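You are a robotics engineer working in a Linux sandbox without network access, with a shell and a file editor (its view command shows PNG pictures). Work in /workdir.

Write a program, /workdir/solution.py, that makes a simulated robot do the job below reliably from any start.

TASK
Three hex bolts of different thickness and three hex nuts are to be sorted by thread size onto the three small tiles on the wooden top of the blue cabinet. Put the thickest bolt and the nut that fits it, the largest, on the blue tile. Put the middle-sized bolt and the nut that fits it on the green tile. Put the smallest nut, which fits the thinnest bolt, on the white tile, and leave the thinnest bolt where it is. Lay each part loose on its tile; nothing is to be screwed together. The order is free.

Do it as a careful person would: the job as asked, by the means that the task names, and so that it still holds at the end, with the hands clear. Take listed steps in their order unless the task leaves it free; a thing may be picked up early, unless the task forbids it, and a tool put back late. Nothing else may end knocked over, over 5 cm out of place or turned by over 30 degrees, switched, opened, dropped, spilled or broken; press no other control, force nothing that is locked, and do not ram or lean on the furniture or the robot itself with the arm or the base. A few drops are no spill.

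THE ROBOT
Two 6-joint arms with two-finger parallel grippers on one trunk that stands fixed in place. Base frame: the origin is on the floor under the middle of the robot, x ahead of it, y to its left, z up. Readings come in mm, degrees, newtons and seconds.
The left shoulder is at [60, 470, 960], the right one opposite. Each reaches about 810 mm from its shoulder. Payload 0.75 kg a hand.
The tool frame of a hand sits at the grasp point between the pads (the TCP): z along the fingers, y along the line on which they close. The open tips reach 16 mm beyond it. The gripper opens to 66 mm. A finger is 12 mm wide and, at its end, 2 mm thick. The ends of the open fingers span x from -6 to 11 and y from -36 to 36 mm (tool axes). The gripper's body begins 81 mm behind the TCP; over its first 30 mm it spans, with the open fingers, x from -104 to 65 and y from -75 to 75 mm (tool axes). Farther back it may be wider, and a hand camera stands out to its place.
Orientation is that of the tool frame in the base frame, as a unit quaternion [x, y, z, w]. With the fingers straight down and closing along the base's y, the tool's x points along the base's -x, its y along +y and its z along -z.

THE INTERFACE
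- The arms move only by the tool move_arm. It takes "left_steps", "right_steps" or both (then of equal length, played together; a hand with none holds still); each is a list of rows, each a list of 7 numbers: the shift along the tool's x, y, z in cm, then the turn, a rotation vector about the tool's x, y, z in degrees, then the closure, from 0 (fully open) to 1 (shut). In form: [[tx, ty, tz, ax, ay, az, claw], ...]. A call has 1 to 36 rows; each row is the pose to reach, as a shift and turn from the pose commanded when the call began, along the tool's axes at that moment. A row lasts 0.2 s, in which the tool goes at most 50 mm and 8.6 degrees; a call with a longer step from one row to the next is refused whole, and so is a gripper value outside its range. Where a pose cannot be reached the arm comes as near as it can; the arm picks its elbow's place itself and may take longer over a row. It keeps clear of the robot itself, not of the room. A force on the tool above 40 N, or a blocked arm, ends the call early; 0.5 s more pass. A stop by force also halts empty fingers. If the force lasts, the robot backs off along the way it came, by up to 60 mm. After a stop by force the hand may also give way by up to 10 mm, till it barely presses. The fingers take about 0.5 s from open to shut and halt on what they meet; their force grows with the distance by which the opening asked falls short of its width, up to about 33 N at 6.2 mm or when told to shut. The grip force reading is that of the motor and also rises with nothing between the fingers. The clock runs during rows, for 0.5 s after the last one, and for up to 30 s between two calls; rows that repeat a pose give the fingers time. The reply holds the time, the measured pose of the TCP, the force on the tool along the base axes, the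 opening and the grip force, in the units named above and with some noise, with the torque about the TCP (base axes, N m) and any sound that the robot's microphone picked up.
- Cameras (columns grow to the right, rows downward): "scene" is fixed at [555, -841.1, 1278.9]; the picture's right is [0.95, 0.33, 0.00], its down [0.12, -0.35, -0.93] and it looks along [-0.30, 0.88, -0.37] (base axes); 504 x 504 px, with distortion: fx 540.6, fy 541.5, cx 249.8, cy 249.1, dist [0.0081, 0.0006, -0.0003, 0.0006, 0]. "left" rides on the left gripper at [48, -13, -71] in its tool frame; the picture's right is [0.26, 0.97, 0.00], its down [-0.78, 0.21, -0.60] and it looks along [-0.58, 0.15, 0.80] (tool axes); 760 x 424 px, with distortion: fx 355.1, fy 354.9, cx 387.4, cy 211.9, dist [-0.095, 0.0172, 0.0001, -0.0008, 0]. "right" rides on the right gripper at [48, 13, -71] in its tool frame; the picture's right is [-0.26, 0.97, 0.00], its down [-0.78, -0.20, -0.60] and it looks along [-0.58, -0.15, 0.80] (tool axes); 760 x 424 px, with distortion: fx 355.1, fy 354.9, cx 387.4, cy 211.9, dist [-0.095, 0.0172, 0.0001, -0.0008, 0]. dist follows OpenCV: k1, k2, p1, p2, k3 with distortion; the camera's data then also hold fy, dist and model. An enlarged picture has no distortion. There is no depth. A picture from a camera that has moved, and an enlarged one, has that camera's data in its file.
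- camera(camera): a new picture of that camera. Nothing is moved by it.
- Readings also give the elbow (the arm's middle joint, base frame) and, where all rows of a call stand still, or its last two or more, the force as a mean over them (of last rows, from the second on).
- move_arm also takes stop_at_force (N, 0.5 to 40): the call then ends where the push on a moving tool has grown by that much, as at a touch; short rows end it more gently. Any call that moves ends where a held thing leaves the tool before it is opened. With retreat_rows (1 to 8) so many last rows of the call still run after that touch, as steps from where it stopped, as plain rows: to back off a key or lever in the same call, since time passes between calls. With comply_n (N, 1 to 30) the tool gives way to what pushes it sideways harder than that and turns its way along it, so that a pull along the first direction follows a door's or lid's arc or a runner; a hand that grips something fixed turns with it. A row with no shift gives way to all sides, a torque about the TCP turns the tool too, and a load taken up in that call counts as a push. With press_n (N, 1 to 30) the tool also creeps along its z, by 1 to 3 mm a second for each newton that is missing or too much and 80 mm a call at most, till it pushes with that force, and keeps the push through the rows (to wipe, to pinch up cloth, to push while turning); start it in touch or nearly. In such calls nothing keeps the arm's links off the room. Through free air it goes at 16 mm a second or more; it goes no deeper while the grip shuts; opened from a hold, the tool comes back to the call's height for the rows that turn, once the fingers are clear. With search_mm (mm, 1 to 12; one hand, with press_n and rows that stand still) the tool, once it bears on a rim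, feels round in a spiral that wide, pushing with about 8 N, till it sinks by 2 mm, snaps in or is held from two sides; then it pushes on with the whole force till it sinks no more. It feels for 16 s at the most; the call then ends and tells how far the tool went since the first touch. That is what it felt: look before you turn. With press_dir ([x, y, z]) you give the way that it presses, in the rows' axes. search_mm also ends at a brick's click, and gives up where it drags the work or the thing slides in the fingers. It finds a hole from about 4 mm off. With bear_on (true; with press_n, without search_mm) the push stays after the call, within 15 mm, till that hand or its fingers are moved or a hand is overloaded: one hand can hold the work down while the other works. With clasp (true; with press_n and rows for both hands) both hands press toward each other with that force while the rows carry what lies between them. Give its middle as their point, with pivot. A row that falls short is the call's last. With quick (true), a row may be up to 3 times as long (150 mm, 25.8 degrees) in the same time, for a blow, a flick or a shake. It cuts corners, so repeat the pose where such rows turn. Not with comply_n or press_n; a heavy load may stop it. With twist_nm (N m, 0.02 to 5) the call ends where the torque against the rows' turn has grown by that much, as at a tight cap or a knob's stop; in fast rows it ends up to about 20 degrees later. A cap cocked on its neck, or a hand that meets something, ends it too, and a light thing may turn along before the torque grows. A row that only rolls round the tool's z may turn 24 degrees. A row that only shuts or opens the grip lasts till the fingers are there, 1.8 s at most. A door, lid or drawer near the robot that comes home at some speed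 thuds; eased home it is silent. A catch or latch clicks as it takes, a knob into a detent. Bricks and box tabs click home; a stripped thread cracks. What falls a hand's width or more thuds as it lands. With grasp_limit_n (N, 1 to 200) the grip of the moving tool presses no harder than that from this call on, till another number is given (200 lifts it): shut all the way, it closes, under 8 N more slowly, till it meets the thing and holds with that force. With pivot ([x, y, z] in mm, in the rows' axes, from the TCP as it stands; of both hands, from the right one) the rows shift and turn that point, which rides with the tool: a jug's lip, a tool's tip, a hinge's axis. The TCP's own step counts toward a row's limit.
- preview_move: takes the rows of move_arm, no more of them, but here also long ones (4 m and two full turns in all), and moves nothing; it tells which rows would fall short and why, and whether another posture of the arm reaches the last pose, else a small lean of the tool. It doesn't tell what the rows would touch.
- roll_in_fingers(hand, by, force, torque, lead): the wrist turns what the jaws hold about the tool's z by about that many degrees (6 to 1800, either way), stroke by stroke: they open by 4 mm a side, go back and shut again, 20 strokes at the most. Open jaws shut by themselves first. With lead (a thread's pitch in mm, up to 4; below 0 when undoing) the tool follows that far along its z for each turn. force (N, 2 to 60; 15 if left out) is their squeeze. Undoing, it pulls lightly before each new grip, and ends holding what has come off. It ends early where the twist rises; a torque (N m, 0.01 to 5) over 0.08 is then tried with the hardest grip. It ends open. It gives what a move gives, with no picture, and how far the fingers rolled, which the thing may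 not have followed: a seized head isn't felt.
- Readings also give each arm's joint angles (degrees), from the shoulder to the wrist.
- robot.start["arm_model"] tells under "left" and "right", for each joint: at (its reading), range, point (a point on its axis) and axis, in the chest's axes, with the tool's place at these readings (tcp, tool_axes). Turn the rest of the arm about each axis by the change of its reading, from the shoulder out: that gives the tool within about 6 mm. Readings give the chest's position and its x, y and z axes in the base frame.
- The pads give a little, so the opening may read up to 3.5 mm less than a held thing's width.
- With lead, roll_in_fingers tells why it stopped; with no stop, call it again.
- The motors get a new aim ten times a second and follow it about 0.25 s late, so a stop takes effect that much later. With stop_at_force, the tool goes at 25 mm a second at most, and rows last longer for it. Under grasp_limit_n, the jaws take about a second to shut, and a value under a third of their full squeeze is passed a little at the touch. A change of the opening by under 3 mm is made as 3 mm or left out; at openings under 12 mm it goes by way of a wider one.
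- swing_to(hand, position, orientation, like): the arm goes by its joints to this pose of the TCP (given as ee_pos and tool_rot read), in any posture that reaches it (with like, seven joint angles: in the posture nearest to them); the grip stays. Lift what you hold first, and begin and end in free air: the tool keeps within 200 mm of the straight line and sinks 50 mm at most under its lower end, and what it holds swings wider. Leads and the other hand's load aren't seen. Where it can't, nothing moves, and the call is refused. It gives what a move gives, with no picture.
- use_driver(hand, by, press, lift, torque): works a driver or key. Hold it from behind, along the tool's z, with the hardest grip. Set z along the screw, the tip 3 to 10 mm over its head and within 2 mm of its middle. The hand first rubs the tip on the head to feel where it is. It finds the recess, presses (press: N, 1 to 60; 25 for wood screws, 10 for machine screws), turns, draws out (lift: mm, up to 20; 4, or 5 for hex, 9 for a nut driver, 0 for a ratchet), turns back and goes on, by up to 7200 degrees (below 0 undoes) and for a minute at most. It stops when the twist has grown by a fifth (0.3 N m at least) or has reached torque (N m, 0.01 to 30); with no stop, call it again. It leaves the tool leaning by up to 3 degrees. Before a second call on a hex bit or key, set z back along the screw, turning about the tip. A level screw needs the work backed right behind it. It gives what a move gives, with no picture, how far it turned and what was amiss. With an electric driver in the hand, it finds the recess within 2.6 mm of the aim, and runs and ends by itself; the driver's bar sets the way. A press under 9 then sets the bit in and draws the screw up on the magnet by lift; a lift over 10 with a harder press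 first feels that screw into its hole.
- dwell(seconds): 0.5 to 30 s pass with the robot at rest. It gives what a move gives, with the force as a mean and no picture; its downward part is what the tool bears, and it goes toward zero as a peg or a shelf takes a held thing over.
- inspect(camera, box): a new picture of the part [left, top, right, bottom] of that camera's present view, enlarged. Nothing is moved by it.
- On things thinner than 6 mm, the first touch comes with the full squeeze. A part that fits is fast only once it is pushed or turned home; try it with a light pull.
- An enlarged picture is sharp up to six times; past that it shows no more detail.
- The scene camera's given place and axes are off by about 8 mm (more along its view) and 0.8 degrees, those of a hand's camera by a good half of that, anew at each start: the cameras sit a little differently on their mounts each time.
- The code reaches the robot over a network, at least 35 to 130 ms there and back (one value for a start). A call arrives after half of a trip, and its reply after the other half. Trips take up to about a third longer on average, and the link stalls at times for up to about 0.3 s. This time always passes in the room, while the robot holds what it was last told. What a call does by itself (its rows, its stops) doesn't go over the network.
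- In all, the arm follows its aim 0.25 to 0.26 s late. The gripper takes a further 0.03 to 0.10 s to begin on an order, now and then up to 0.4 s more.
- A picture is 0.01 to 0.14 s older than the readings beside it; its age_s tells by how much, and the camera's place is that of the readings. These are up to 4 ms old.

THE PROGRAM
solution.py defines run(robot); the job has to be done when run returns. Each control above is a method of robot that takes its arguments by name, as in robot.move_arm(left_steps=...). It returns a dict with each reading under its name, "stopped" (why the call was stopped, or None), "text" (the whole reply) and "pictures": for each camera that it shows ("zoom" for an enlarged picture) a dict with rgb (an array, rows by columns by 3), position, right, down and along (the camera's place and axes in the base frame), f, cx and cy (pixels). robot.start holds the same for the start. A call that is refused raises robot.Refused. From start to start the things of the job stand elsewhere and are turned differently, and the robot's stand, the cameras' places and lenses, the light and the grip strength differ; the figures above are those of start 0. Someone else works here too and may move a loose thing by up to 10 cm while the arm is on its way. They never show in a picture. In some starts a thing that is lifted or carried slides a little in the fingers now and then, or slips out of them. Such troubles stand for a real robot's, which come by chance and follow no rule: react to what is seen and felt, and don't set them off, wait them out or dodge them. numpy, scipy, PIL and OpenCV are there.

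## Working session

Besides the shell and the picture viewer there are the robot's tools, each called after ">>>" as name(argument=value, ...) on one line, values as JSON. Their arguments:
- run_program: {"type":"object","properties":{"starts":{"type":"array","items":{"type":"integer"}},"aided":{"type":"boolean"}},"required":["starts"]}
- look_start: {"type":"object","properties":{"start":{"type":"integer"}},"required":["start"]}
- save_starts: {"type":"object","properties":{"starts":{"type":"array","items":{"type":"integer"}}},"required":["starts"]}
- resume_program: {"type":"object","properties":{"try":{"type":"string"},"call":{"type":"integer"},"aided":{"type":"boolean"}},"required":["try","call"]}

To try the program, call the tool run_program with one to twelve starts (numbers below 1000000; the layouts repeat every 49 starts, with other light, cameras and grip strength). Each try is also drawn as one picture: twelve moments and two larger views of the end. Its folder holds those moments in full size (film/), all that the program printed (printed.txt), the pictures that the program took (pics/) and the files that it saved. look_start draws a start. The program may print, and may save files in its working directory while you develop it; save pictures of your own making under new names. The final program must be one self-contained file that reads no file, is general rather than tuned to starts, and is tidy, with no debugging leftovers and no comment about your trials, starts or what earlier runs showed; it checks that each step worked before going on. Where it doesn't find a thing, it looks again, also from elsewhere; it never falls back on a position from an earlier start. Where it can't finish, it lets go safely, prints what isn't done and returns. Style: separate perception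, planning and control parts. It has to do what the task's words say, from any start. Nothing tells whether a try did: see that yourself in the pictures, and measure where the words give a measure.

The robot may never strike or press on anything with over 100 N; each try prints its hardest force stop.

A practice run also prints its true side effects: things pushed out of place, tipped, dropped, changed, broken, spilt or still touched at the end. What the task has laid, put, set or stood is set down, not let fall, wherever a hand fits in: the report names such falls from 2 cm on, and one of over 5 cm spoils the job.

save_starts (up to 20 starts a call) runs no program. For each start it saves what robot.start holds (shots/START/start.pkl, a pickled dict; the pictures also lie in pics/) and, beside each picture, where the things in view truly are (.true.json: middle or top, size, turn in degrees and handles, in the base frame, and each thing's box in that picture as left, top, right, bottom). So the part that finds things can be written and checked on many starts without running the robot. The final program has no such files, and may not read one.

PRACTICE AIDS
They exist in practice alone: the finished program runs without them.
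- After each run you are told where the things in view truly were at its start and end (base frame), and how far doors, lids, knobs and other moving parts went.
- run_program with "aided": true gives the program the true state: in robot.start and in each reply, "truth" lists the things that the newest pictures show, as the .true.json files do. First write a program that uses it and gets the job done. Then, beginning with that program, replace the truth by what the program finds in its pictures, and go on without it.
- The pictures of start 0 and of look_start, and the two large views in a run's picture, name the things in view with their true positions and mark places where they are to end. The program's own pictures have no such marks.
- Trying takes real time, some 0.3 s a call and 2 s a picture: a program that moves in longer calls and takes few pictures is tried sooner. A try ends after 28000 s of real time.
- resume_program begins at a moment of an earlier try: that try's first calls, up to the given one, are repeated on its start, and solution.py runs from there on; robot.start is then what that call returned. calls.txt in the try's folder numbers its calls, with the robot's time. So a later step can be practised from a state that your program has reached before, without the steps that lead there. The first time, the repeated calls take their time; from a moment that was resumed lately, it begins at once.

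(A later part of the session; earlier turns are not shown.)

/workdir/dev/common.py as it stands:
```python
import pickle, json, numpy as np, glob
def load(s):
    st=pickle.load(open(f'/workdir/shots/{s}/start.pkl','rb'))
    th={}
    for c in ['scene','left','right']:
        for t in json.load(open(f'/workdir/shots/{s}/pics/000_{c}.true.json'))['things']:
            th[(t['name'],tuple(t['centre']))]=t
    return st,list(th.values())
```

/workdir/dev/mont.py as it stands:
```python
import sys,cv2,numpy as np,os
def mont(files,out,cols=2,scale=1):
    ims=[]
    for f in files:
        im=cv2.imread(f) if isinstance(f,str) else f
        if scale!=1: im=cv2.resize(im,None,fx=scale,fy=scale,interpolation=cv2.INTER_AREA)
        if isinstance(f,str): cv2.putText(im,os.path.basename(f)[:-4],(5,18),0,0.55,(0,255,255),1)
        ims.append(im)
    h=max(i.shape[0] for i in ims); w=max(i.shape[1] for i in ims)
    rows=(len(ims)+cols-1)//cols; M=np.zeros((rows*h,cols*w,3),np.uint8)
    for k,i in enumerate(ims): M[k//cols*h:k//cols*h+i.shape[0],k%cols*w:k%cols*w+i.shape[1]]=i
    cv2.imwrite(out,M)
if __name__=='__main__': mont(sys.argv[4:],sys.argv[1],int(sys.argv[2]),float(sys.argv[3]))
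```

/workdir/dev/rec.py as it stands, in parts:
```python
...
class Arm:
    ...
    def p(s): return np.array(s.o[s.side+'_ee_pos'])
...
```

```bash
cd /workdir/dev; cat > fing.py <<'E'
import pickle,numpy as np,cv2,sys
from scipy.optimize import least_squares
from scipy import ndimage as ni
from scipy.spatial.transform import Rotation as Rot
from common import load
np.set_printoptions(suppress=True,precision=2,linewidth=200)
def und(p):
    K=np.array([[p['f'],0,p['cx']],[0,p.get('fy',p['f']),p['cy']],[0,0,1]])
    return (cv2.undistort(p['rgb'],K,p['dist']) if 'dist' in p else p['rgb']),K
V=[]
def add(key,side,o,p):
    Rt=Rot.from_quat(o[side+'_tool_rot']).as_matrix(); im,K=und(p)
    Rc=Rt.T@np.c_[p['right'],p['down'],p['along']]; c=Rt.T@(p['position']-o[side+'_ee_pos'])
    V.append(dict(key=key,side=side,im=cv2.GaussianBlur(im.astype(np.float32),(0,0),0.8),K=K,R=Rc,c=c,w=o[side+'_width']))
for s in range(20):
    st,_=load(s)
    for side in ('left','right'): add((s,side),side,st,st['pictures'][side])
M={}
for side in ('left','right'):
    vs=[v for v in V if v['side']==side]
    M[side]=(np.mean([v['R'] for v in vs],0),np.mean([v['c'] for v in vs],0)); print(M[side],np.std([v['c'] for v in vs],0))
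for s,f in [(1,'002_start1'),(2,'003_start2'),(6,'003_start6')]:
    L=pickle.load(open(f'../runs/{f}/log.pkl','rb')); o=L[0][2]; seen=set()
    for n,a,r in L[1:]:
        if 'left_ee_pos' in r: o=r
        if n=='camera' and a['camera']!='scene':
            side=a['camera']; k=(side,round(o[side+'_width']))
            if k not in seen and k[1]>5: seen.add(k); add((s,side),side,o,r['pictures'][side])
for v in V: v['R'],v['c']=M[v['side']]
def edges(g,w):
    hw,t,a,b,c,d=g
    E=[]
    for sg in (1,-1):
        A=np.array([hw,t,16.]);B=np.array([hw,0,16.]);C=np.array([-hw,0,16.])
        for P,Q,n in [(A,A+np.array([a,b,-1])*22,14),(B,C,6),(C,C+np.array([-c,d,-1])*30,14),(A,B,1)]:
            s=(np.arange(n)+1)/(n+1)
            X=P+s[:,None]*(Q-P)+[0,w/2,0]; T=np.tile(Q-P,(n,1))/np.linalg.norm(Q-P)
            E.append(np.c_[X*[1,sg,1],T*[1,sg,1]])
    E=np.vstack(E); return E[:,:3],E[:,3:]
def proj(v,X,d):
    c=(X-v['c']-d[:3])@(Rot.from_rotvec(d[3:],degrees=True).as_matrix()@v['R']); u=c@v['K'].T; return u[:,:2]/u[:,2:]
def search(v,g,d,r):
    X,T=edges(g,v['w']); u=proj(v,X,d); t=proj(v,X+.1*T,d)-u; t/=np.linalg.norm(t,axis=1)[:,None]; n=t[:,::-1]*[1,-1]
    s=np.arange(-r-1,r+1.01,.25); P=(u[:,None]+s[None,:,None]*n[:,None]).astype(np.float32)
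    pr=cv2.remap(v['im'],P[...,0],P[...,1],cv2.INTER_CUBIC)
    G=np.linalg.norm(pr[:,8:]-pr[:,:-8],axis=2); k=G.argmax(1)
    return u+n*s[4:-4][k][:,None],n,G.max(1)>15
g=np.array([4.5,1.5,.3,.45,.3,0]); keys=sorted(set(v['key'] for v in V)); D={k:np.zeros(6) for k in keys}
def res(v,g,d): return ((proj(v,edges(g,v['w'])[0],d)-v['m'][0])*v['m'][1]).sum(1)*v['m'][2]
for r in [24,16,10,6,4,3,3,2,2,2]:
    for v in V: v['m']=search(v,g,D[v['key']],r)
    def f(x):
        DD=x[6:].reshape(-1,6)
        return np.concatenate([res(v,x[:6],DD[keys.index(v['key'])]) for v in V]+[(DD/[6,6,6,.6,.6,.6]).ravel()])
    S=np.zeros((len(V)*70+6*len(keys),6+6*len(keys)),bool); S[:len(V)*70,:6]=1
    for i,v in enumerate(V): j=keys.index(v['key']); S[i*70:i*70+70,6+6*j:12+6*j]=1
    S[len(V)*70:,6:]=np.eye(6*len(keys))
    o=least_squares(f,np.r_[g,np.concatenate([D[k] for k in keys])],loss='cauchy',f_scale=r/4,jac_sparsity=S,max_nfev=25,x_scale='jac')
    g=o.x[:6]; D=dict(zip(keys,o.x[6:].reshape(-1,6))); print(r,np.round(g,3).tolist(),np.median(np.abs(o.fun)))
A=np.array([D[k] for k in keys]); print(A.mean(0),A.std(0),np.abs(A).max(0))
ims=[]
for v in V[2:4]+V[40:44]:
    im=v['im'].astype(np.uint8)[:,:,::-1].copy()
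    for u in proj(v,edges(g,v['w'])[0],D[v['key']]): cv2.circle(im,tuple(np.round(u).astype(int)),1,(0,255,0),-1)
    ims.append(im)
from mont import mont; mont(ims,'v/m.png',2)
pickle.dump((V[40:],D),open('fing.pkl','wb'))
E
time python3 fing.py
```

```text
(array([[ 0.26, -0.78, -0.58],
       [ 0.97,  0.21,  0.15],
       [-0.  , -0.6 ,  0.8 ]]), array([ 48.07, -12.78, -70.98])) [0.59 0.41 0.19]
(array([[-0.26, -0.78, -0.58],
       [ 0.97, -0.21, -0.15],
       [ 0.  , -0.6 ,  0.8 ]]), array([ 47.9 ,  12.74, -69.89])) [0.64 0.25 0.81]
24 [4.664, 2.291, 0.24, 0.341, 0.285, 0.058] 0.6214900787689442
16 [4.664, 2.291, 0.24, 0.341, 0.285, 0.058] 0.7499999999998158
10 [4.835, 2.332, 0.242, 0.335, 0.301, 0.072] 0.31382561694820715
6 [4.877, 2.242, 0.243, 0.342, 0.311, 0.079] 0.2710642414276546
4 [4.914, 2.187, 0.243, 0.341, 0.317, 0.084] 0.24323205413324311
3 [4.935, 2.124, 0.242, 0.348, 0.323, 0.087] 0.22972722972308496
3 [4.942, 2.108, 0.24, 0.353, 0.326, 0.089] 0.23506901199300761
2 [4.952, 2.073, 0.239, 0.357, 0.328, 0.09] 0.23564162164961605
2 [4.951, 2.031, 0.238, 0.363, 0.331, 0.091] 0.23460730572694444
2 [4.956, 2.02, 0.237, 0.366, 0.332, 0.092] 0.23411812801537765
[-1.6   0.92 -0.51  0.43 -0.65  0.45] [3.11 6.96 4.68 2.18 0.9  3.02] [15.49 43.59 13.29 13.41  2.46 19.05]
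real	0m36.223s
user	0m35.799s
sys	0m0.595s
```

View /workdir/dev/v/m.png

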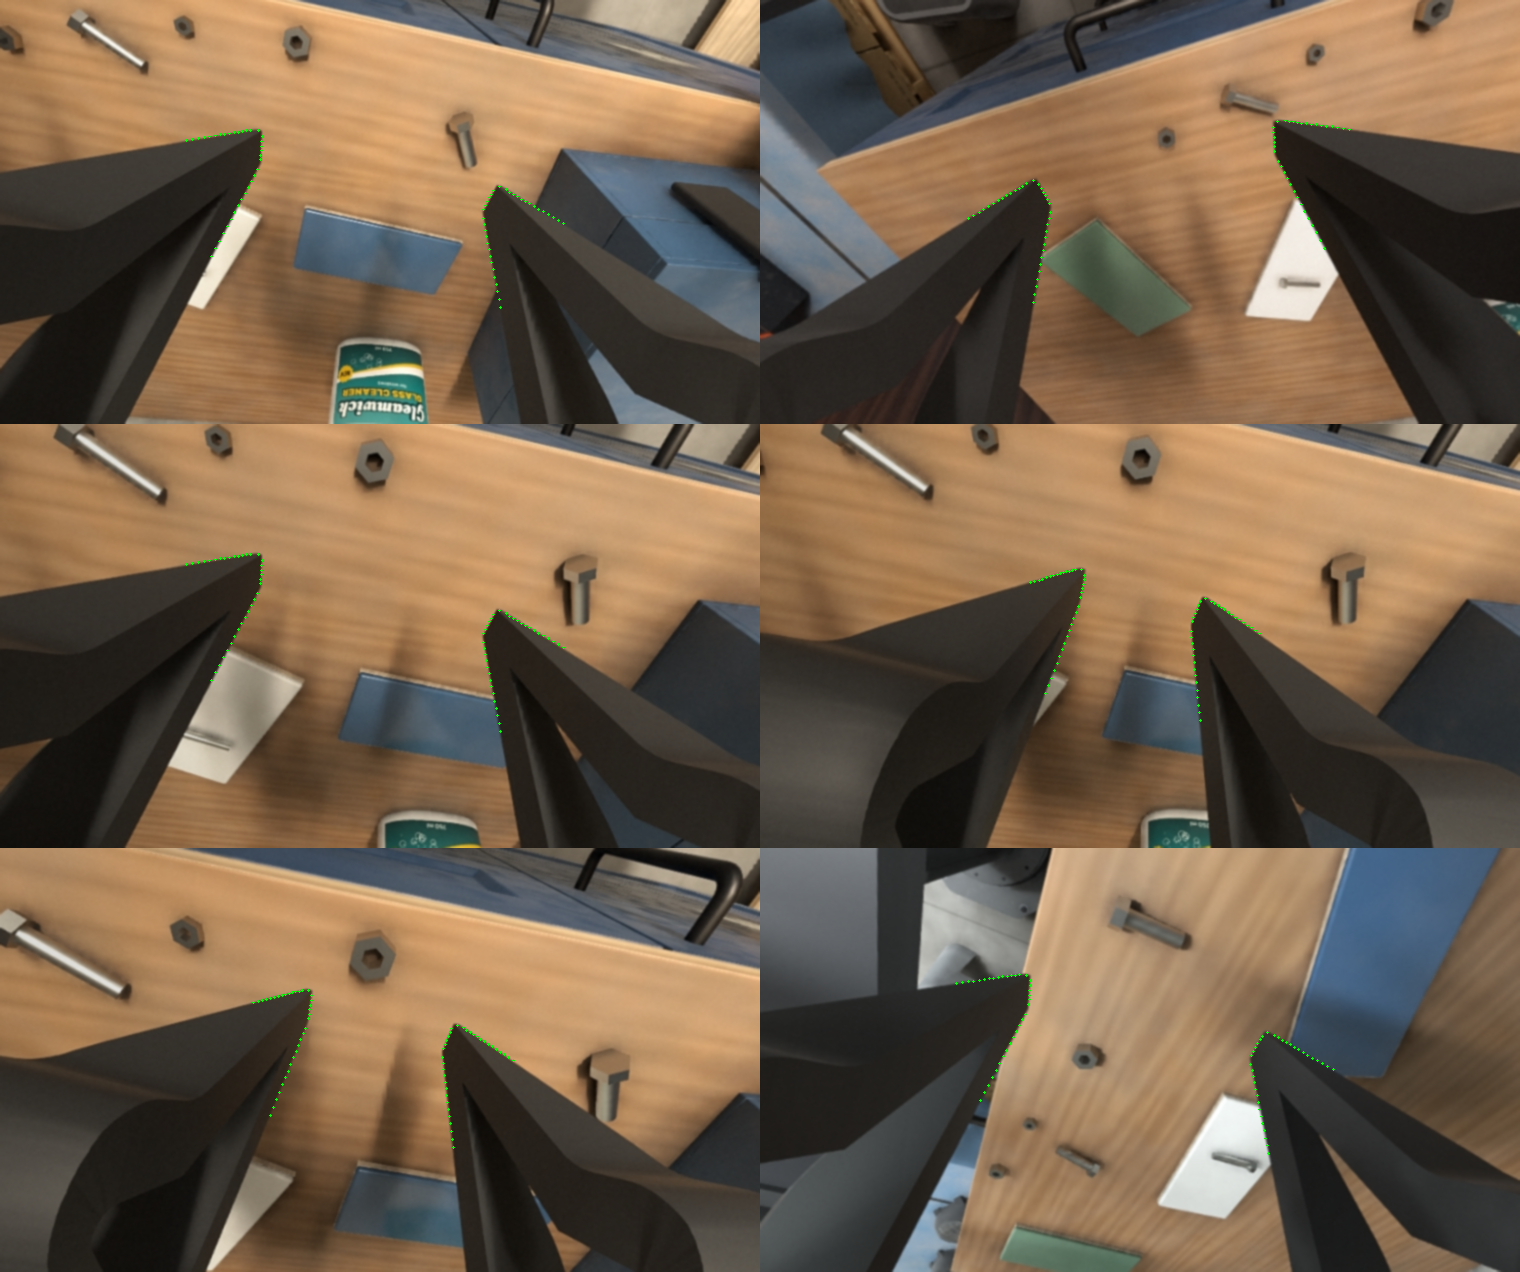

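```bash
cd /workdir/dev; cat > col.py <<'E'
import numpy as np,cv2,pickle
from common import load
from scipy.spatial.transform import Rotation as Rot
np.set_printoptions(suppress=True,precision=2,linewidth=220,floatmode='fixed',sign=' ')
def proj(p,P):
    d=np.array(P)-p['position']; c=np.stack([d@p['right'],d@p['down'],d@p['along']],-1)
    return np.stack([p['cx']+p['f']*c[...,0]/c[...,2],p['cy']+p['f']*c[...,1]/c[...,2]],-1)
def samp(L,u):
    u=np.round(u).astype(int); m=(u[:,0]>=0)&(u[:,0]<L.shape[1])&(u[:,1]>=0)&(u[:,1]<L.shape[0]); return L[u[m,1],u[m,0]]
rng=np.random.default_rng(0)
for s in range(20):
    st,th=load(s); p=st['pictures']['scene']
    l=np.log(cv2.GaussianBlur(p['rgb'].astype(np.float32),(0,0),1)+4); L=np.dstack([l[...,0]-l[...,1],l[...,2]-l[...,1],l[...,1]])
    tiles=sorted([t for t in th if t['name']=='wall tile'],key=lambda t:-t['centre'][1])
    c=np.array(tiles[1]['centre'])
    W=samp(L,proj(p,c+rng.uniform(-1,1,(3000,3))*[150,220,0])); w=np.median(W,0)
    Wn=W[np.abs(W-w)[:,:2].max(1)<.12]
    out=f'{s:2d} wood {w} sd {Wn.std(0)}'
    for t in tiles:
        P=t['centre']+Rot.from_euler('z',t['yaw'],degrees=True).apply(rng.uniform(-1,1,(300,3))*[55,20,0])
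        out+=f' | {np.median(samp(L,proj(p,P)),0)-w}'
    print(out)
L=pickle.load(open(f'../runs/003_start2/log.pkl','rb'))
for n,a,r in L:
    if 'left_ee_pos' in r: o=r
    if n=='camera' and a['camera']!='scene':
        side=a['camera'];p=r['pictures'][side];Rt=Rot.from_quat(o[side+'_tool_rot']).as_matrix(); print(side,Rt.T@(p['position']-o[side+'_ee_pos']),Rt.T@p['along']*100,end=';')
E
python3 col.py
```

```text
 0 wood [ 0.27 -0.37  4.53] sd [ 0.02  0.02  0.14] | [-0.62  0.55 -0.31] | [-0.23  0.25  0.64] | [-0.45  0.10  0.23]
 1 wood [ 0.31 -0.39  4.66] sd [ 0.02  0.03  0.26] | [-0.56  0.54 -0.21] | [-0.24  0.27  0.77] | [-0.43  0.08 -0.21]
 2 wood [ 0.22 -0.26  4.74] sd [ 0.02  0.02  0.22] | [-0.58  0.54 -0.39] | [-0.23  0.24  0.62] | [-0.46  0.10  0.21]
 3 wood [ 0.30 -0.34  4.50] sd [ 0.02  0.02  0.20] | [-0.56  0.53 -0.26] | [-0.23  0.24  0.60] | [-0.46  0.11 -0.08]
 4 wood [ 0.22 -0.24  4.65] sd [ 0.02  0.03  0.21] | [-0.58  0.54 -0.12] | [-0.22  0.23  0.70] | [-0.42  0.07 -0.28]
 5 wood [ 0.24 -0.31  4.69] sd [ 0.02  0.03  0.23] | [-0.56  0.53 -0.28] | [-0.21  0.24  0.72] | [-0.44  0.08  0.03]
 6 wood [ 0.30 -0.33  4.48] sd [ 0.02  0.03  0.24] | [-0.56  0.53 -0.33] | [-0.23  0.25  0.78] | [-0.44  0.08 -0.14]
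 7 wood [ 0.22 -0.27  4.81] sd [ 0.02  0.03  0.12] | [-0.55  0.53 -0.32] | [-0.22  0.24  0.61] | [-0.45  0.09  0.17]
 8 wood [ 0.28 -0.34  4.75] sd [ 0.02  0.03  0.07] | [-0.58  0.54 -0.21] | [-0.23  0.24  0.66] | [-0.46  0.09  0.13]
 9 wood [ 0.22 -0.25  4.69] sd [ 0.02  0.03  0.20] | [-0.56  0.53 -0.37] | [-0.22  0.22  0.45] | [-0.46  0.09  0.15]
10 wood [ 0.24 -0.32  4.50] sd [ 0.03  0.04  0.21] | [-0.50  0.49 -0.10] | [-0.22  0.23 -0.26] | [-0.41  0.09  0.10]
11 wood [ 0.24 -0.33  4.72] sd [ 0.02  0.03  0.17] | [-0.54  0.54 -0.23] | [-0.23  0.26  0.66] | [-0.44  0.07 -0.15]
12 wood [ 0.16 -0.25  4.81] sd [ 0.02  0.03  0.21] | [-0.55  0.51 -0.58] | [-0.22  0.24  0.57] | [-0.46  0.08  0.15]
13 wood [ 0.20 -0.28  4.92] sd [ 0.02  0.03  0.15] | [-0.52  0.49 -0.34] | [-0.20  0.26  0.63] | [-0.43  0.05  0.04]
14 wood [ 0.21 -0.28  4.51] sd [ 0.02  0.03  0.21] | [-0.65  0.56 -0.49] | [-0.23  0.24  0.69] | [-0.45  0.10  0.10]
15 wood [ 0.29 -0.36  4.52] sd [ 0.02  0.03  0.20] | [-0.59  0.55 -0.26] | [-0.22  0.22  0.33] | [-0.46  0.09  0.12]
16 wood [ 0.27 -0.34  4.91] sd [ 0.02  0.03  0.13] | [-0.46  0.48 -0.18] | [-0.26  0.25  0.63] | [-0.44  0.07  0.14]
17 wood [ 0.26 -0.34  4.66] sd [ 0.02  0.02  0.19] | [-0.55  0.52 -0.50] | [-0.23  0.24  0.63] | [-0.46  0.09  0.09]
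18 wood [ 0.23 -0.30  4.85] sd [ 0.02  0.03  0.18] | [-0.55  0.53 -0.16] | [-0.21  0.24  0.57] | [-0.44  0.07  0.08]
19 wood [ 0.26 -0.32  4.72] sd [ 0.02  0.03  0.20] | [-0.54  0.52 -0.17] | [-0.22  0.25  0.73] | [-0.44  0.09  0.19]
left [ 48.68 -12.74 -70.93] [-57.51  15.16  80.39];left [ 48.62 -12.92 -71.14] [-57.47  15.19  80.41];left [ 48.89 -12.56 -70.98] [-57.71  15.12  80.25];left [ 48.51 -12.69 -71.07] [-57.47  15.36  80.37];left [ 48.07 -12.21 -70.89] [-57.51  15.42  80.35];left [ 48.52 -12.19 -71.28] [-57.55  15.23  80.35];right [ 48.04  12.10 -70.09] [-57.56 -15.10  80.37];right [ 48.52  12.28 -70.13] [-57.58 -15.20  80.34];right [ 48.32  12.68 -69.93] [-57.46 -15.18  80.42];right [ 48.30  12.41 -70.04] [-57.72 -15.05  80.27];right [ 48.62  12.79 -70.28] [-57.66 -15.25  80.27];right [ 48.51  12.71 -70.20] [-57.61 -15.23  80.31];right [ 48.50  12.67 -70.03] [-57.72 -15.00  80.28];right [ 48.28  12.69 -69.81] [-57.67 -15.20  80.26];right [ 48.36  12.60 -70.08] [-57.74 -15.26  80.21];
```

```bash
cd /workdir/dev; cat > geo.py <<'E'
# free-geometry fit of nuts and bolts on close-ups
import pickle,numpy as np,cv2,sys
from scipy.optimize import least_squares
from scipy.spatial.transform import Rotation as Rot
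np.set_printoptions(suppress=True,precision=2,linewidth=200)
L=pickle.load(open('../runs/003_start6/log.pkl','rb'))
from mont import mont
ims=[r['pictures']['zoom']['rgb'][:,:,::-1].copy() for n,a,r in L if n=='inspect' and a['camera']!='scene']
mont([ims[0],ims[1],ims[4],ims[5]],'v/m.png',2)
E
python3 geo.py
```

```text
(no output)
```

View /workdir/dev/v/m.png

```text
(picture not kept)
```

```bash
cd /workdir/dev; mkdir -p src; cat > src/10_geometry.py <<'E'
import itertools
from dataclasses import dataclass, replace

import cv2
import numpy as np
from scipy.spatial.transform import Rotation

# =============================================================================
# The job and its things
# =============================================================================

JOB = [(("bolt", 10), "blue"), (("nut", 10), "blue"),
       (("bolt", 8), "green"), (("nut", 8), "green"),
       (("nut", 6), "white")]

# Thread size: width across flats, nut height, bolt head height.
HEX_SIZES = {6: (10.0, 5.2, 4.0), 8: (13.0, 6.8, 5.3), 10: (16.0, 8.4, 6.4)}
SHANK_LENGTH = 35.0
BORE_PER_SIZE = 0.76
TILE_LENGTH, TILE_WIDTH, TILE_HEIGHT = 150.0, 75.0, 8.0

FULL_OPENING = 66.0
TIP_REACH = 16.0
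SIDES = {"left": 1, "right": -1}
UP = np.array([0.0, 0.0, 1.0])


class Setback(Exception):
    """A step has not worked; the robot has to look afresh and plan anew."""


# =============================================================================
# Geometry
# =============================================================================

def turn(axis, degrees):
    """The pose that turns about the x, y or z axis."""
    i, j = {"x": (1, 2), "y": (2, 0), "z": (0, 1)}[axis]
    cos, sin = np.cos(np.radians(degrees)), np.sin(np.radians(degrees))
    pose = np.eye(4)
    pose[i, i], pose[i, j], pose[j, i], pose[j, j] = cos, -sin, sin, cos
    return pose


def shift(x, y, z):
    pose = np.eye(4)
    pose[:3, 3] = x, y, z
    return pose


def nudged(pose, by=(0, 0, 0), spin=(0, 0, 0)):
    """The pose shifted, and turned about its own origin, along the outer axes."""
    result = pose.copy()
    result[:3, :3] = Rotation.from_rotvec(spin, degrees=True).as_matrix() @ pose[:3, :3]
    result[:3, 3] += by
    return result


def spin_between(pose, other):
    """The rotation vector, in the outer axes, that turns `pose` into `other`."""
    return Rotation.from_matrix(other[:3, :3] @ pose[:3, :3].T).as_rotvec(degrees=True)


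def carry(pose, points):
    return np.asarray(points, float) @ pose[:3, :3].T + pose[:3, 3]


def heading(vector):
    return np.degrees(np.arctan2(vector[1], vector[0]))


def wrapped(degrees, period=360.0):
    return (degrees + period / 2) % period - period / 2


def unit(vectors):
    return vectors / np.maximum(np.linalg.norm(vectors, axis=-1, keepdims=True), 1e-9)


def flat_distance(a, b):
    return np.linalg.norm(np.asarray(a)[..., :2] - np.asarray(b)[..., :2], axis=-1)


def sample_segments(segments, spacing):
    """Evenly spaced points on line segments, and the direction at each."""
    points, directions = [], []
    for a, b in segments:
        count = max(1, round(np.linalg.norm(b - a) / spacing))
        points.append(a + (np.arange(count)[:, None] + 0.5) / count * (b - a))
        directions.append(np.tile(unit(b - a), (count, 1)))
    return np.vstack(points), np.vstack(directions)


E
cat > src/20_models.py <<'E'
# =============================================================================
# Perception: models of the parts
# =============================================================================

class Prism:
    """A regular prism along the x axis of `pose`, with a flat side down."""

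    def __init__(self, sides, width, start, end, pose):
        self.width, self.round = width, sides > 6
        self.ends = carry(pose, [[start, 0, 0], [end, 0, 0]])
        faces = np.arange(sides) * 2 * np.pi / sides
        corners = faces + np.pi / sides
        radius = width / 2 / np.cos(np.pi / sides)
        self.rims = [carry(pose, np.c_[np.full(sides, x), radius * np.sin(corners),
                                       radius * np.cos(corners)]) for x in (start, end)]
        normals = np.vstack([np.c_[0 * faces, np.sin(faces), np.cos(faces)], [-1, 0, 0], [1, 0, 0]])
        self.normals = normals @ pose[:3, :3].T
        self.offsets = np.r_[np.full(sides, width / 2), -start, end] + self.normals @ pose[:3, 3]

    def rim_edges(self):
        return [edge for rim in self.rims for edge in zip(rim, np.roll(rim, 1, axis=0))]

    def side_edges(self, eye):
        """The long edges; of a round prism, the two that bound it as seen from `eye`."""
        if not self.round:
            return list(zip(*self.rims))
        aside = unit(np.cross(self.ends[1] - self.ends[0], eye - self.ends[0])) * self.width / 2
        return [self.ends + aside, self.ends - aside]

    def hides(self, points, eye):
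        depth = self.offsets - 0.1 - points @ self.normals.T
        rate = (eye - points) @ self.normals.T + 1e-9
        enters = np.where(rate < 0, depth / rate, 0).max(axis=1)
        leaves = np.where(rate > 0, depth / rate, 1).min(axis=1)
        return np.maximum(enters, 0) < leaves


class Model:
    """A nut or bolt as it rests on the plane z = 0, to be pinched above the origin along y."""

    def __init__(self, kind, size, lying):
        flats, nut_height, head_height = HEX_SIZES[size]
        self.name, self.lying = (kind, size), lying
        self.usual = lying == (kind == "bolt")
        upright = turn("y", -90) @ turn("x", 30)
        bore = []
        if kind == "nut":
            rest = shift(0, -nut_height / 2, flats / 2) @ turn("z", 90) if lying else upright
            self.prisms = [Prism(6, flats, 0, nut_height, rest)]
            bore = Prism(6, BORE_PER_SIZE * size, 0, nut_height, rest).rim_edges()
            self.grip_width = nut_height if lying else flats
            self.symmetry = 180 if lying else 60
        else:
            droop = np.degrees(np.arctan2((flats - size) / 2, SHANK_LENGTH))
            rest = shift(0, 0, head_height) @ upright
            if lying:
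                rest = shift(-0.37 * SHANK_LENGTH, 0, flats / 2) @ turn("y", droop)
            self.prisms = [Prism(6, flats, -head_height, 0, rest),
                           Prism(16, size, 0, SHANK_LENGTH, rest)]
            self.grip_width = size if lying else flats
            self.symmetry = 360 if lying else 60
        self.grip_headings = range(0, 360, 180 if lying else 60)
        self.corners = np.vstack([rim for prism in self.prisms for rim in prism.rims])
        self.middle = (self.corners.min(axis=0) + self.corners.max(axis=0)) / 2
        self.height = self.corners[:, 2].max()
        self.radius = np.linalg.norm(self.corners - self.middle, axis=1).max()
        self.spacing = flats / 10
        rims = [edge for prism in self.prisms for edge in prism.rim_edges()]
        self.edges = sample_segments(rims + bore + self.prisms[0].side_edges(None), self.spacing)

    def outline(self, eye):
        """Points on the edges that can be seen from `eye`, and the edges' directions."""
        points, directions = self.edges
        for shank in self.prisms[1:]:
            more = sample_segments(shank.side_edges(eye), self.spacing)
            points, directions = np.vstack([points, more[0]]), np.vstack([directions, more[1]])
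        hidden = np.any([prism.hides(points, eye) for prism in self.prisms], axis=0)
        end_on = np.abs(directions @ unit(eye - self.middle)) > 0.94
        return points[~hidden & ~end_on], directions[~hidden & ~end_on]


MODELS = [Model(kind, size, lying)
          for kind in ("nut", "bolt") for size in HEX_SIZES for lying in (False, True)]


class FingerTips:
    """The outline of both fingertips as a hand's camera sees it, in the frame between the tips."""

    HALF_WIDTH, THICKNESS = 5.0, 2.0

    def __init__(self, opening):
        near = np.array([self.HALF_WIDTH, opening / 2, 0])
        far, outer = near * [-1, 1, 1], near + [0, self.THICKNESS, 0]
        edges = np.array([[near, far], [near, outer],
                          [outer, outer + [2.4, 3.7, -10]], [far, far + [-3.3, 0.9, -10]]])
        self.edges = sample_segments(np.vstack([edges, edges * [1, -1, 1]]), 1.0)
        self.middle = np.zeros(3)
        bulk = np.array([[x * half_width, opening / 2 + y, z] for x in (-1, 1)
                         for half_width, thickness, z in ((5.5, 2.5, 0), (17, 19, -40))
                         for y in (-0.3, thickness)])
        root = np.array([[x, opening / 2 + y, z] for x in (-25, 22) for y in (2, 45) for z in (-38, -70)])
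        self.hulls = [hull * [1, y, 1] for hull in (bulk, root) for y in (-1, 1)]

    def outline(self, eye):
        return self.edges


@dataclass
class Part:
    model: Model
    pose: np.ndarray
    score: float

    @property
    def place(self):
        return self.pose[:3, 3]

    @property
    def middle(self):
        return carry(self.pose, self.model.middle)

    @property
    def corners(self):
        return carry(self.pose, self.model.corners)


E
cat > src/30_views.py <<'E'
# =============================================================================
# Perception: cameras, pictures and edge fitting
# =============================================================================

class Camera:
    """The lens of a picture, standing at `pose` or else where the picture says."""

    def __init__(self, picture, pose=None):
        self.lens = np.array([[picture["f"], 0, picture["cx"]],
                              [0, picture.get("fy", picture["f"]), picture["cy"]], [0, 0, 1.0]])
        self.distortion = np.asarray(picture.get("dist", np.zeros(5)), float)
        self.size = np.array(picture["rgb"].shape[1::-1])
        if pose is None:
            pose = shift(*picture["position"])
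            pose[:3, :3] = Rotation.from_matrix(
                np.c_[picture["right"], picture["down"], picture["along"]]).as_matrix()
        self.pose = pose

    @property
    def eye(self):
        return self.pose[:3, 3]

    def project(self, points):
        seen = (np.asarray(points, float) - self.eye) @ self.pose[:3, :3] @ self.lens.T
        return seen[..., :2] / np.maximum(seen[..., 2:], 1.0)

    def on_level(self, pixels, height):
        """Where the rays through these pixels meet the level plane at `height`."""
        pixels = np.asarray(pixels, float)
        rays = np.concatenate([pixels, np.ones_like(pixels[..., :1])], axis=-1)
        rays = rays @ np.linalg.inv(self.lens).T @ self.pose[:3, :3].T
        return self.eye + rays * (height - self.eye[2]) / np.minimum(rays[..., 2:], -1e-3)

    def scale(self, point):
        """Pixels per mm at a point."""
        return self.lens[0, 0] / max((point - self.eye) @ self.pose[:3, 2], 1.0)

    def shows(self, points, margin=0):
        pixels = self.project(points)
        return ((pixels >= margin) & (pixels <= self.size - 1 - margin)).all(axis=-1)

    def box_around(self, point, radius):
        """The part of the raw picture that holds a ball around the point."""
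        seen = (point - self.eye) @ self.pose[:3, :3]
        pixel = cv2.projectPoints(seen[None], np.zeros(3), np.zeros(3),
                                  self.lens, self.distortion)[0].ravel()
        half = np.clip(radius * self.scale(point), self.size.min() / 12, self.size.min() / 2)
        pixel = np.clip(pixel, half, self.size - half)
        return [int(value) for value in np.r_[pixel - half, pixel + half]]


class View(Camera):
    """A picture without distortion. `free` marks where the robot's fingers are not in the way."""

    def __init__(self, picture, pose=None, blockers=()):
        super().__init__(picture, pose)
        self.rgb = np.ascontiguousarray(picture["rgb"], dtype=np.uint8)
        if self.distortion.any():
            self.rgb = cv2.undistort(self.rgb, self.lens, self.distortion)
        self.free = np.ones(self.rgb.shape[:2], bool)
        for hull in blockers:
            self.free &= ~self.cover(hull)
        image = self.rgb.astype(np.float32)
        detail = cv2.GaussianBlur(image, (0, 0), 1.0) - 0.8 * cv2.GaussianBlur(image, (0, 0), 3.0)
        slopes = [cv2.Sobel(detail, -1, *order) for order in ((1, 0), (0, 1))]
        steepness = np.sqrt((slopes[0] ** 2 + slopes[1] ** 2).sum(axis=2))
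        clear_edge = 6.0 + 2.0 * np.median(steepness)
        self.slopes = [slope / clear_edge for slope in slopes]

    def cover(self, points):
        """The pixels that the convex hull of these points covers."""
        mask = np.zeros(self.rgb.shape[:2], np.uint8)
        pixels = np.clip(self.project(points), -2e4, 2e4).round().astype(np.int32)
        return cv2.fillConvexPoly(mask, cv2.convexHull(pixels), 1) > 0

    def edge_pixels(self, shape, pose):
        """Visible edge points of a shape: places, pixels and unit normals in the picture."""
        points, directions = shape.outline(carry(np.linalg.inv(pose), self.eye))
        places = carry(pose, points)
        pixels = self.project(places)
        along = unit(self.project(carry(pose, points + 0.1 * directions)) - pixels)
        return places, pixels, along[:, ::-1] * [1, -1]

    def edge_strength(self, pixels, normals, offsets):
        """How strong an edge runs across each normal at each offset; 1 is a clear edge."""
        spots = pixels[:, None] + offsets[None, :, None] * normals[:, None]
        across = 0
        for step in (-1.5, 0, 1.5):
            at = (spots + step * normals[:, None, ::-1] * [1, -1]).astype(np.float32)
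            for axis, slope in enumerate(self.slopes):
                across += cv2.remap(slope, at, None, cv2.INTER_CUBIC) * normals[:, axis, None, None]
        return np.linalg.norm(across, axis=2) / 3

    def is_free(self, pixels):
        inside = ((pixels >= 0) & (pixels <= self.size - 1)).all(axis=-1)
        at = np.clip(pixels, 0, self.size - 1).round().astype(int)
        return inside & self.free[at[..., 1], at[..., 0]]


def saturated(strength):
    return strength ** 2 / (1 + strength ** 2)


class EdgeSearch:
    """Slides outlines over a window of a view to find where most edges agree with them."""

    DIRECTIONS = 12

    def __init__(self, view, centre, radius):
        self.view = view
        self.scale = view.scale(centre)
        self.cell = max(1, round(0.45 * self.scale))
        side = int(2 * radius * self.scale / self.cell) * self.cell
        self.corner = (view.project(centre) - side / 2).round()
        cut = np.c_[np.eye(2), -self.corner]
        slope_x, slope_y = (cv2.warpAffine(slope, cut, (side, side)) for slope in view.slopes)
        xx, xy, yy = ((a * b).sum(axis=2) for a, b in
                      ((slope_x, slope_x), (slope_x, slope_y), (slope_y, slope_y)))
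        facing, strength = np.arctan2(2 * xy, xx - yy) / 2, saturated(np.sqrt(xx + yy) / 1.5)
        self.maps = np.array([
            cv2.resize(cv2.GaussianBlur(strength * np.cos(facing - angle) ** 16, (0, 0), 0.6 * self.cell),
                       None, fx=1 / self.cell, fy=1 / self.cell, interpolation=cv2.INTER_AREA)
            for angle in np.arange(self.DIRECTIONS, dtype=np.float32) * np.pi / self.DIRECTIONS])

    def slide(self, shape, pose, reach):
        """The best agreement within `reach` mm of `pose`, and the shift in pixels that gives it."""
        _, pixels, normals = self.view.edge_pixels(shape, pose)
        facing = np.arctan2(normals[:, 1], normals[:, 0]) / np.pi * self.DIRECTIONS
        steps = int(np.ceil(reach * self.scale / self.cell))
        windows = np.lib.stride_tricks.sliding_window_view(self.maps, (2 * steps + 1,) * 2, (1, 2))
        cells = ((pixels + 0.5 - self.corner) // self.cell).astype(int) - steps
        cells = np.clip(cells, 0, windows.shape[1] - 1)
        total = windows[facing.round().astype(int) % self.DIRECTIONS, cells[:, 1], cells[:, 0]].mean(axis=0)
        row, column = np.unravel_index(total.argmax(), total.shape)
        return total[row, column], (np.array([column, row]) - steps) * self.cell


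def fit_edges(view, shape, pose, give_z, give_tilt, give_yaw=30.0):
    """Draws a shape's outline onto the nearest edges. Returns its pose and the share that fits.

    The `give` values say by how many mm or degrees the first pose may be wrong.
    """
    scale = view.scale(pose[:3, 3])
    stiffness = np.diag(1 / np.array([30, 30, give_z, give_tilt, give_tilt, give_yaw]) ** 2)
    change = np.zeros(6)
    for reach in np.maximum(1.2, scale * np.array([0.9, 0.7, 0.5, 0.35, 0.25, 0.18, 0.15])):
        places, pixels, normals = view.edge_pixels(shape, pose)
        offsets = np.linspace(-2 * reach, 2 * reach, 33)
        strength = view.edge_strength(pixels, normals, offsets)
        peak = (strength[:, 1:-1] >= strength[:, :-2]) & (strength[:, 1:-1] > strength[:, 2:])
        appeal = peak * saturated(strength[:, 1:-1] / 1.5) * np.exp(-(offsets[1:-1] / reach) ** 2 / 2)
        misfit = offsets[1:-1][appeal.argmax(axis=1)]
        weight = appeal.max(axis=1) ** 2 * view.is_free(pixels) / (0.8 * reach) ** 2
        motions = list(np.eye(3)) + [np.radians(np.cross(axis, places - pose[:3, 3])) for axis in np.eye(3)]
        effect = np.array([((view.project(places + 0.01 * motion) - pixels) * normals).sum(axis=1) / 0.01
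                           for motion in motions])
        step = np.linalg.solve(effect * weight @ effect.T + stiffness,
                               effect * weight @ misfit - stiffness @ change)
        change += step
        pose = nudged(pose, step[:3], step[3:])
    _, pixels, normals = view.edge_pixels(shape, pose)
    free = view.is_free(pixels)
    strength = view.edge_strength(pixels, normals, np.array([-2.5, 0, 2.5]))
    crest = np.maximum(0, strength[:, 1] - 0.8 * strength[:, ::2].max(axis=1))
    return pose, (saturated(1.5 * crest) * free).sum() / max(free.sum(), 0.6 * len(free))


def fit_part(search, model, middle, headings, reach, give_z, give_tilt):
    """The best fit of one model with its middle near `middle`."""
    view, trials = search.view, []
    for angle in headings:
        rest = turn("z", angle) @ shift(*-model.middle)
        agreement, moved = search.slide(model, shift(*middle) @ rest, reach)
        trials.append((agreement, shift(*view.on_level(view.project(middle) + moved, middle[2])) @ rest))
    trials.sort(key=lambda trial: -trial[0])
    fits = [Part(model, *fit_edges(view, model, pose, give_z, give_tilt)) for _, pose in trials[:2]]
    return max(fits, key=lambda part: part.score)


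E
cat > build.sh <<'E'
#!/bin/sh
cd /workdir/dev; cat src/[0-9]*.py > core.py
E
chmod +x build.sh; ./build.sh
cat > t1.py <<'E'
import pickle,time,sys
from core import *
from mont import mont
np.set_printoptions(suppress=True,precision=1,linewidth=200,floatmode='fixed',sign=' ')
def draw(view,parts):
    im=view.rgb[:,:,::-1].copy(); im[~view.free]=im[~view.free]//2+np.uint8([60,0,0])
    for p in parts:
        for u in view.edge_pixels(p.model,p.pose)[1]: cv2.circle(im,tuple(np.round(u*16).astype(int)),14,(0,255,0),-1,cv2.LINE_AA,4)
        cv2.putText(im,f'{p.model.name[0][0]}{p.model.name[1]}{"" if p.model.usual else "*"} {p.score:.2f}',tuple((view.project(p.middle)+[15,-25]).astype(int)),0,.6,(0,255,255),2)
    return im
if __name__=='__main__':
  ims=[];out=[]
  for f in ['003_start2','003_start6']:
    L=pickle.load(open(f'../runs/{f}/log.pkl','rb')); T=[t for t in L[0][2]['truth'] if 'hex' in t['name']]
    for n,a,r in L:
        if 'left_ee_pos' in r: o=r
        if n!='inspect': continue
        s=a['camera']; bl=[]
        if s!='scene':
            tip=shift(*o[s+'_ee_pos']); tip[:3,:3]=Rotation.from_quat(o[s+'_tool_rot']).as_matrix(); tip=tip@shift(0,0,16)
            bl=[carry(tip,h) for h in FingerTips(o[s+'_width']).hulls]
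        v=View(r['pictures']['zoom'],None,bl)
        t=min(T,key=lambda t:np.linalg.norm(v.project(t['centre'])-v.size/2)); c=np.array(t['centre']); z=t['foot_top_z'][0]
        t0=time.time(); S=EdgeSearch(v,c,45)
        fits=[fit_part(S,m,np.r_[c[:2],z+m.middle[2]],range(0,m.symmetry,6),16,6,3 if s!='scene' else .7) for m in MODELS]
        fits.sort(key=lambda p:-p.score); b=fits[0]
        print(s,t['name'][5:],[(p.model.name[0][0]+str(p.model.name[1])+'*'*(not p.model.usual),round(float(p.score),2)) for p in fits[:3]],b.middle-c,np.degrees(b.pose[:2,2]),round(wrapped(heading(b.pose[:,0])-t['yaw'],b.model.symmetry)),round(time.time()-t0,1))
        ims.append(draw(v,[b])); out.append((s,r['pictures']['zoom'],bl,b.model.name,b.pose))
  mont(ims[6:14]+ims[22:26],'v/m.png',3,.85); pickle.dump(out,open('fits.pkl','wb'))
E
python3 t1.py
```

```text
scene ten hex bolt [('b10', 0.69), ('b6', 0.61), ('b8', 0.44)] [ 4.2 -7.9  0.2] [ 1.0  0.2] 179 0.4
scene ten hex nut [('n10', 0.9), ('b10*', 0.54), ('n6*', 0.48)] [ 2.6 -6.7 -3.1] [ 1.3  0.0] 29 0.4
scene eight hex bolt [('n6*', 0.56), ('b6', 0.53), ('b8', 0.51)] [  8.2 -10.8  -2.8] [ 0.7  2.2] -1 0.4
scene eight hex nut [('n8', 0.84), ('b8*', 0.48), ('n6*', 0.47)] [ 0.7 -6.5 -5.5] [ 0.3 -0.3] 29 0.4
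scene six hex nut [('n6', 0.82), ('b6*', 0.54), ('n8*', 0.47)] [  0.0  -6.7 -14.0] [ 0.1 -0.5] 29 0.4
scene six hex bolt [('n8*', 0.85), ('n6*', 0.84), ('b6', 0.65)] [  5.6  -8.0 -18.9] [ 0.0 -0.3] 0 0.4
left ten hex bolt [('n6*', 0.68), ('b10', 0.65), ('n8*', 0.58)] [-10.5  -5.3   1.0] [-3.1  1.9] -89 0.6
left ten hex bolt [('b10', 0.71), ('b8', 0.69), ('n6*', 0.54)] [-0.1 -4.4  1.5] [ 1.7  0.7] 180 0.6
left ten hex nut [('n10', 0.73), ('b10*', 0.38), ('n8*', 0.33)] [ 2.1 -1.5  2.2] [-0.3  0.5] -30 0.9
left ten hex nut [('n10', 0.8), ('n6*', 0.54), ('b10*', 0.37)] [ 1.9 -1.2  2.2] [-0.1  0.4] -30 0.9
right eight hex bolt [('n8*', 0.62), ('n6*', 0.56), ('n10*', 0.55)] [ 6.1 -6.8 15.5] [-1.8 -4.3] -3 0.6
right eight hex bolt [('n8*', 0.72), ('n6*', 0.61), ('n10*', 0.56)] [ 4.5 -4.5 11.1] [-2.2 -6.4] -2 0.6
right eight hex nut [('n8', 0.76), ('n6*', 0.47), ('n8*', 0.41)] [ 2.8 -3.9  3.5] [ 0.1  2.0] 27 0.9
right eight hex nut [('n8', 0.78), ('n6*', 0.46), ('n8*', 0.4)] [ 2.7 -2.4  3.8] [ 0.1  1.8] 27 0.9
right six hex nut [('n6', 0.72), ('b6*', 0.37), ('n8', 0.25)] [ 3.4 -3.2 -1.0] [-0.4  1.9] 27 0.9
right six hex nut [('n6', 0.76), ('b6*', 0.26), ('n10*', 0.25)] [ 3.1 -1.9  0.4] [-0.3  1.8] 27 0.9
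scene ten hex bolt [('b10', 0.68), ('n8*', 0.57), ('b6', 0.46)] [-8.8 17.6 -3.8] [-0.5 -0.6] 180 0.4
scene ten hex nut [('n8*', 0.45), ('b10*', 0.39), ('n6*', 0.38)] [-6.7 11.0  2.6] [ 0.0 -1.5] 83 0.4
scene eight hex bolt [('b6', 0.67), ('b8', 0.63), ('n8*', 0.6)] [-11.5  14.5  -8.9] [ 0.9 -1.0] 179 0.4
scene eight hex nut [('b8*', 0.5), ('n6*', 0.46), ('n8*', 0.38)] [-13.3  13.7  13.9] [ 0.7 -0.1] 29 0.4
scene six hex nut [('n6', 0.82), ('n6*', 0.44), ('n8', 0.35)] [-12.5  15.2 -11.4] [ 0.1 -0.2] -30 0.4
scene six hex bolt [('b6', 0.62), ('n6*', 0.57), ('b10', 0.4)] [-7.8 15.5  3.7] [ 0.6 -0.6] 180 0.4
left ten hex bolt [('b10', 0.61), ('b6', 0.43), ('b8', 0.34)] [-7.4  9.4  6.3] [ 2.8 -1.7] -177 0.6
left ten hex bolt [('b10', 0.6), ('b6', 0.42), ('b8', 0.37)] [-5.0  8.5  4.5] [ 1.8 -0.3] -177 0.6
left ten hex nut [('n10', 0.93), ('n8*', 0.57), ('n6*', 0.55)] [-5.9 11.9  7.5] [ 1.3 -1.9] -28 1.0
left ten hex nut [('n10', 0.75), ('n10*', 0.52), ('n6*', 0.52)] [-4.3 10.9  7.2] [ 1.3 -1.8] -27 1.0
right eight hex bolt [('b8', 0.68), ('b6', 0.52), ('b10', 0.29)] [-0.0 -0.9  2.4] [ 0.7  1.5] 179 0.6
right eight hex bolt [('b8', 0.69), ('b6', 0.53), ('b10', 0.37)] [ 0.7  0.3 -0.3] [-0.1  2.6] 179 0.6
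right eight hex nut [('n8', 0.81), ('n6*', 0.47), ('n6', 0.44)] [ 0.6 -0.5  1.1] [-0.2  1.6] 30 0.9
right eight hex nut [('n8', 0.73), ('n6', 0.44), ('b8*', 0.35)] [ 0.7  0.5  1.3] [-0.3  1.7] 30 1.0
right six hex nut [('n6', 0.89), ('n6*', 0.55), ('n8*', 0.45)] [-0.2 -0.0 -3.3] [-0.7  1.5] 30 0.9
right six hex nut [('n6', 0.84), ('b6*', 0.4), ('b10', 0.2)] [-0.4  1.0 -2.7] [-1.1  1.6] 30 1.0
```

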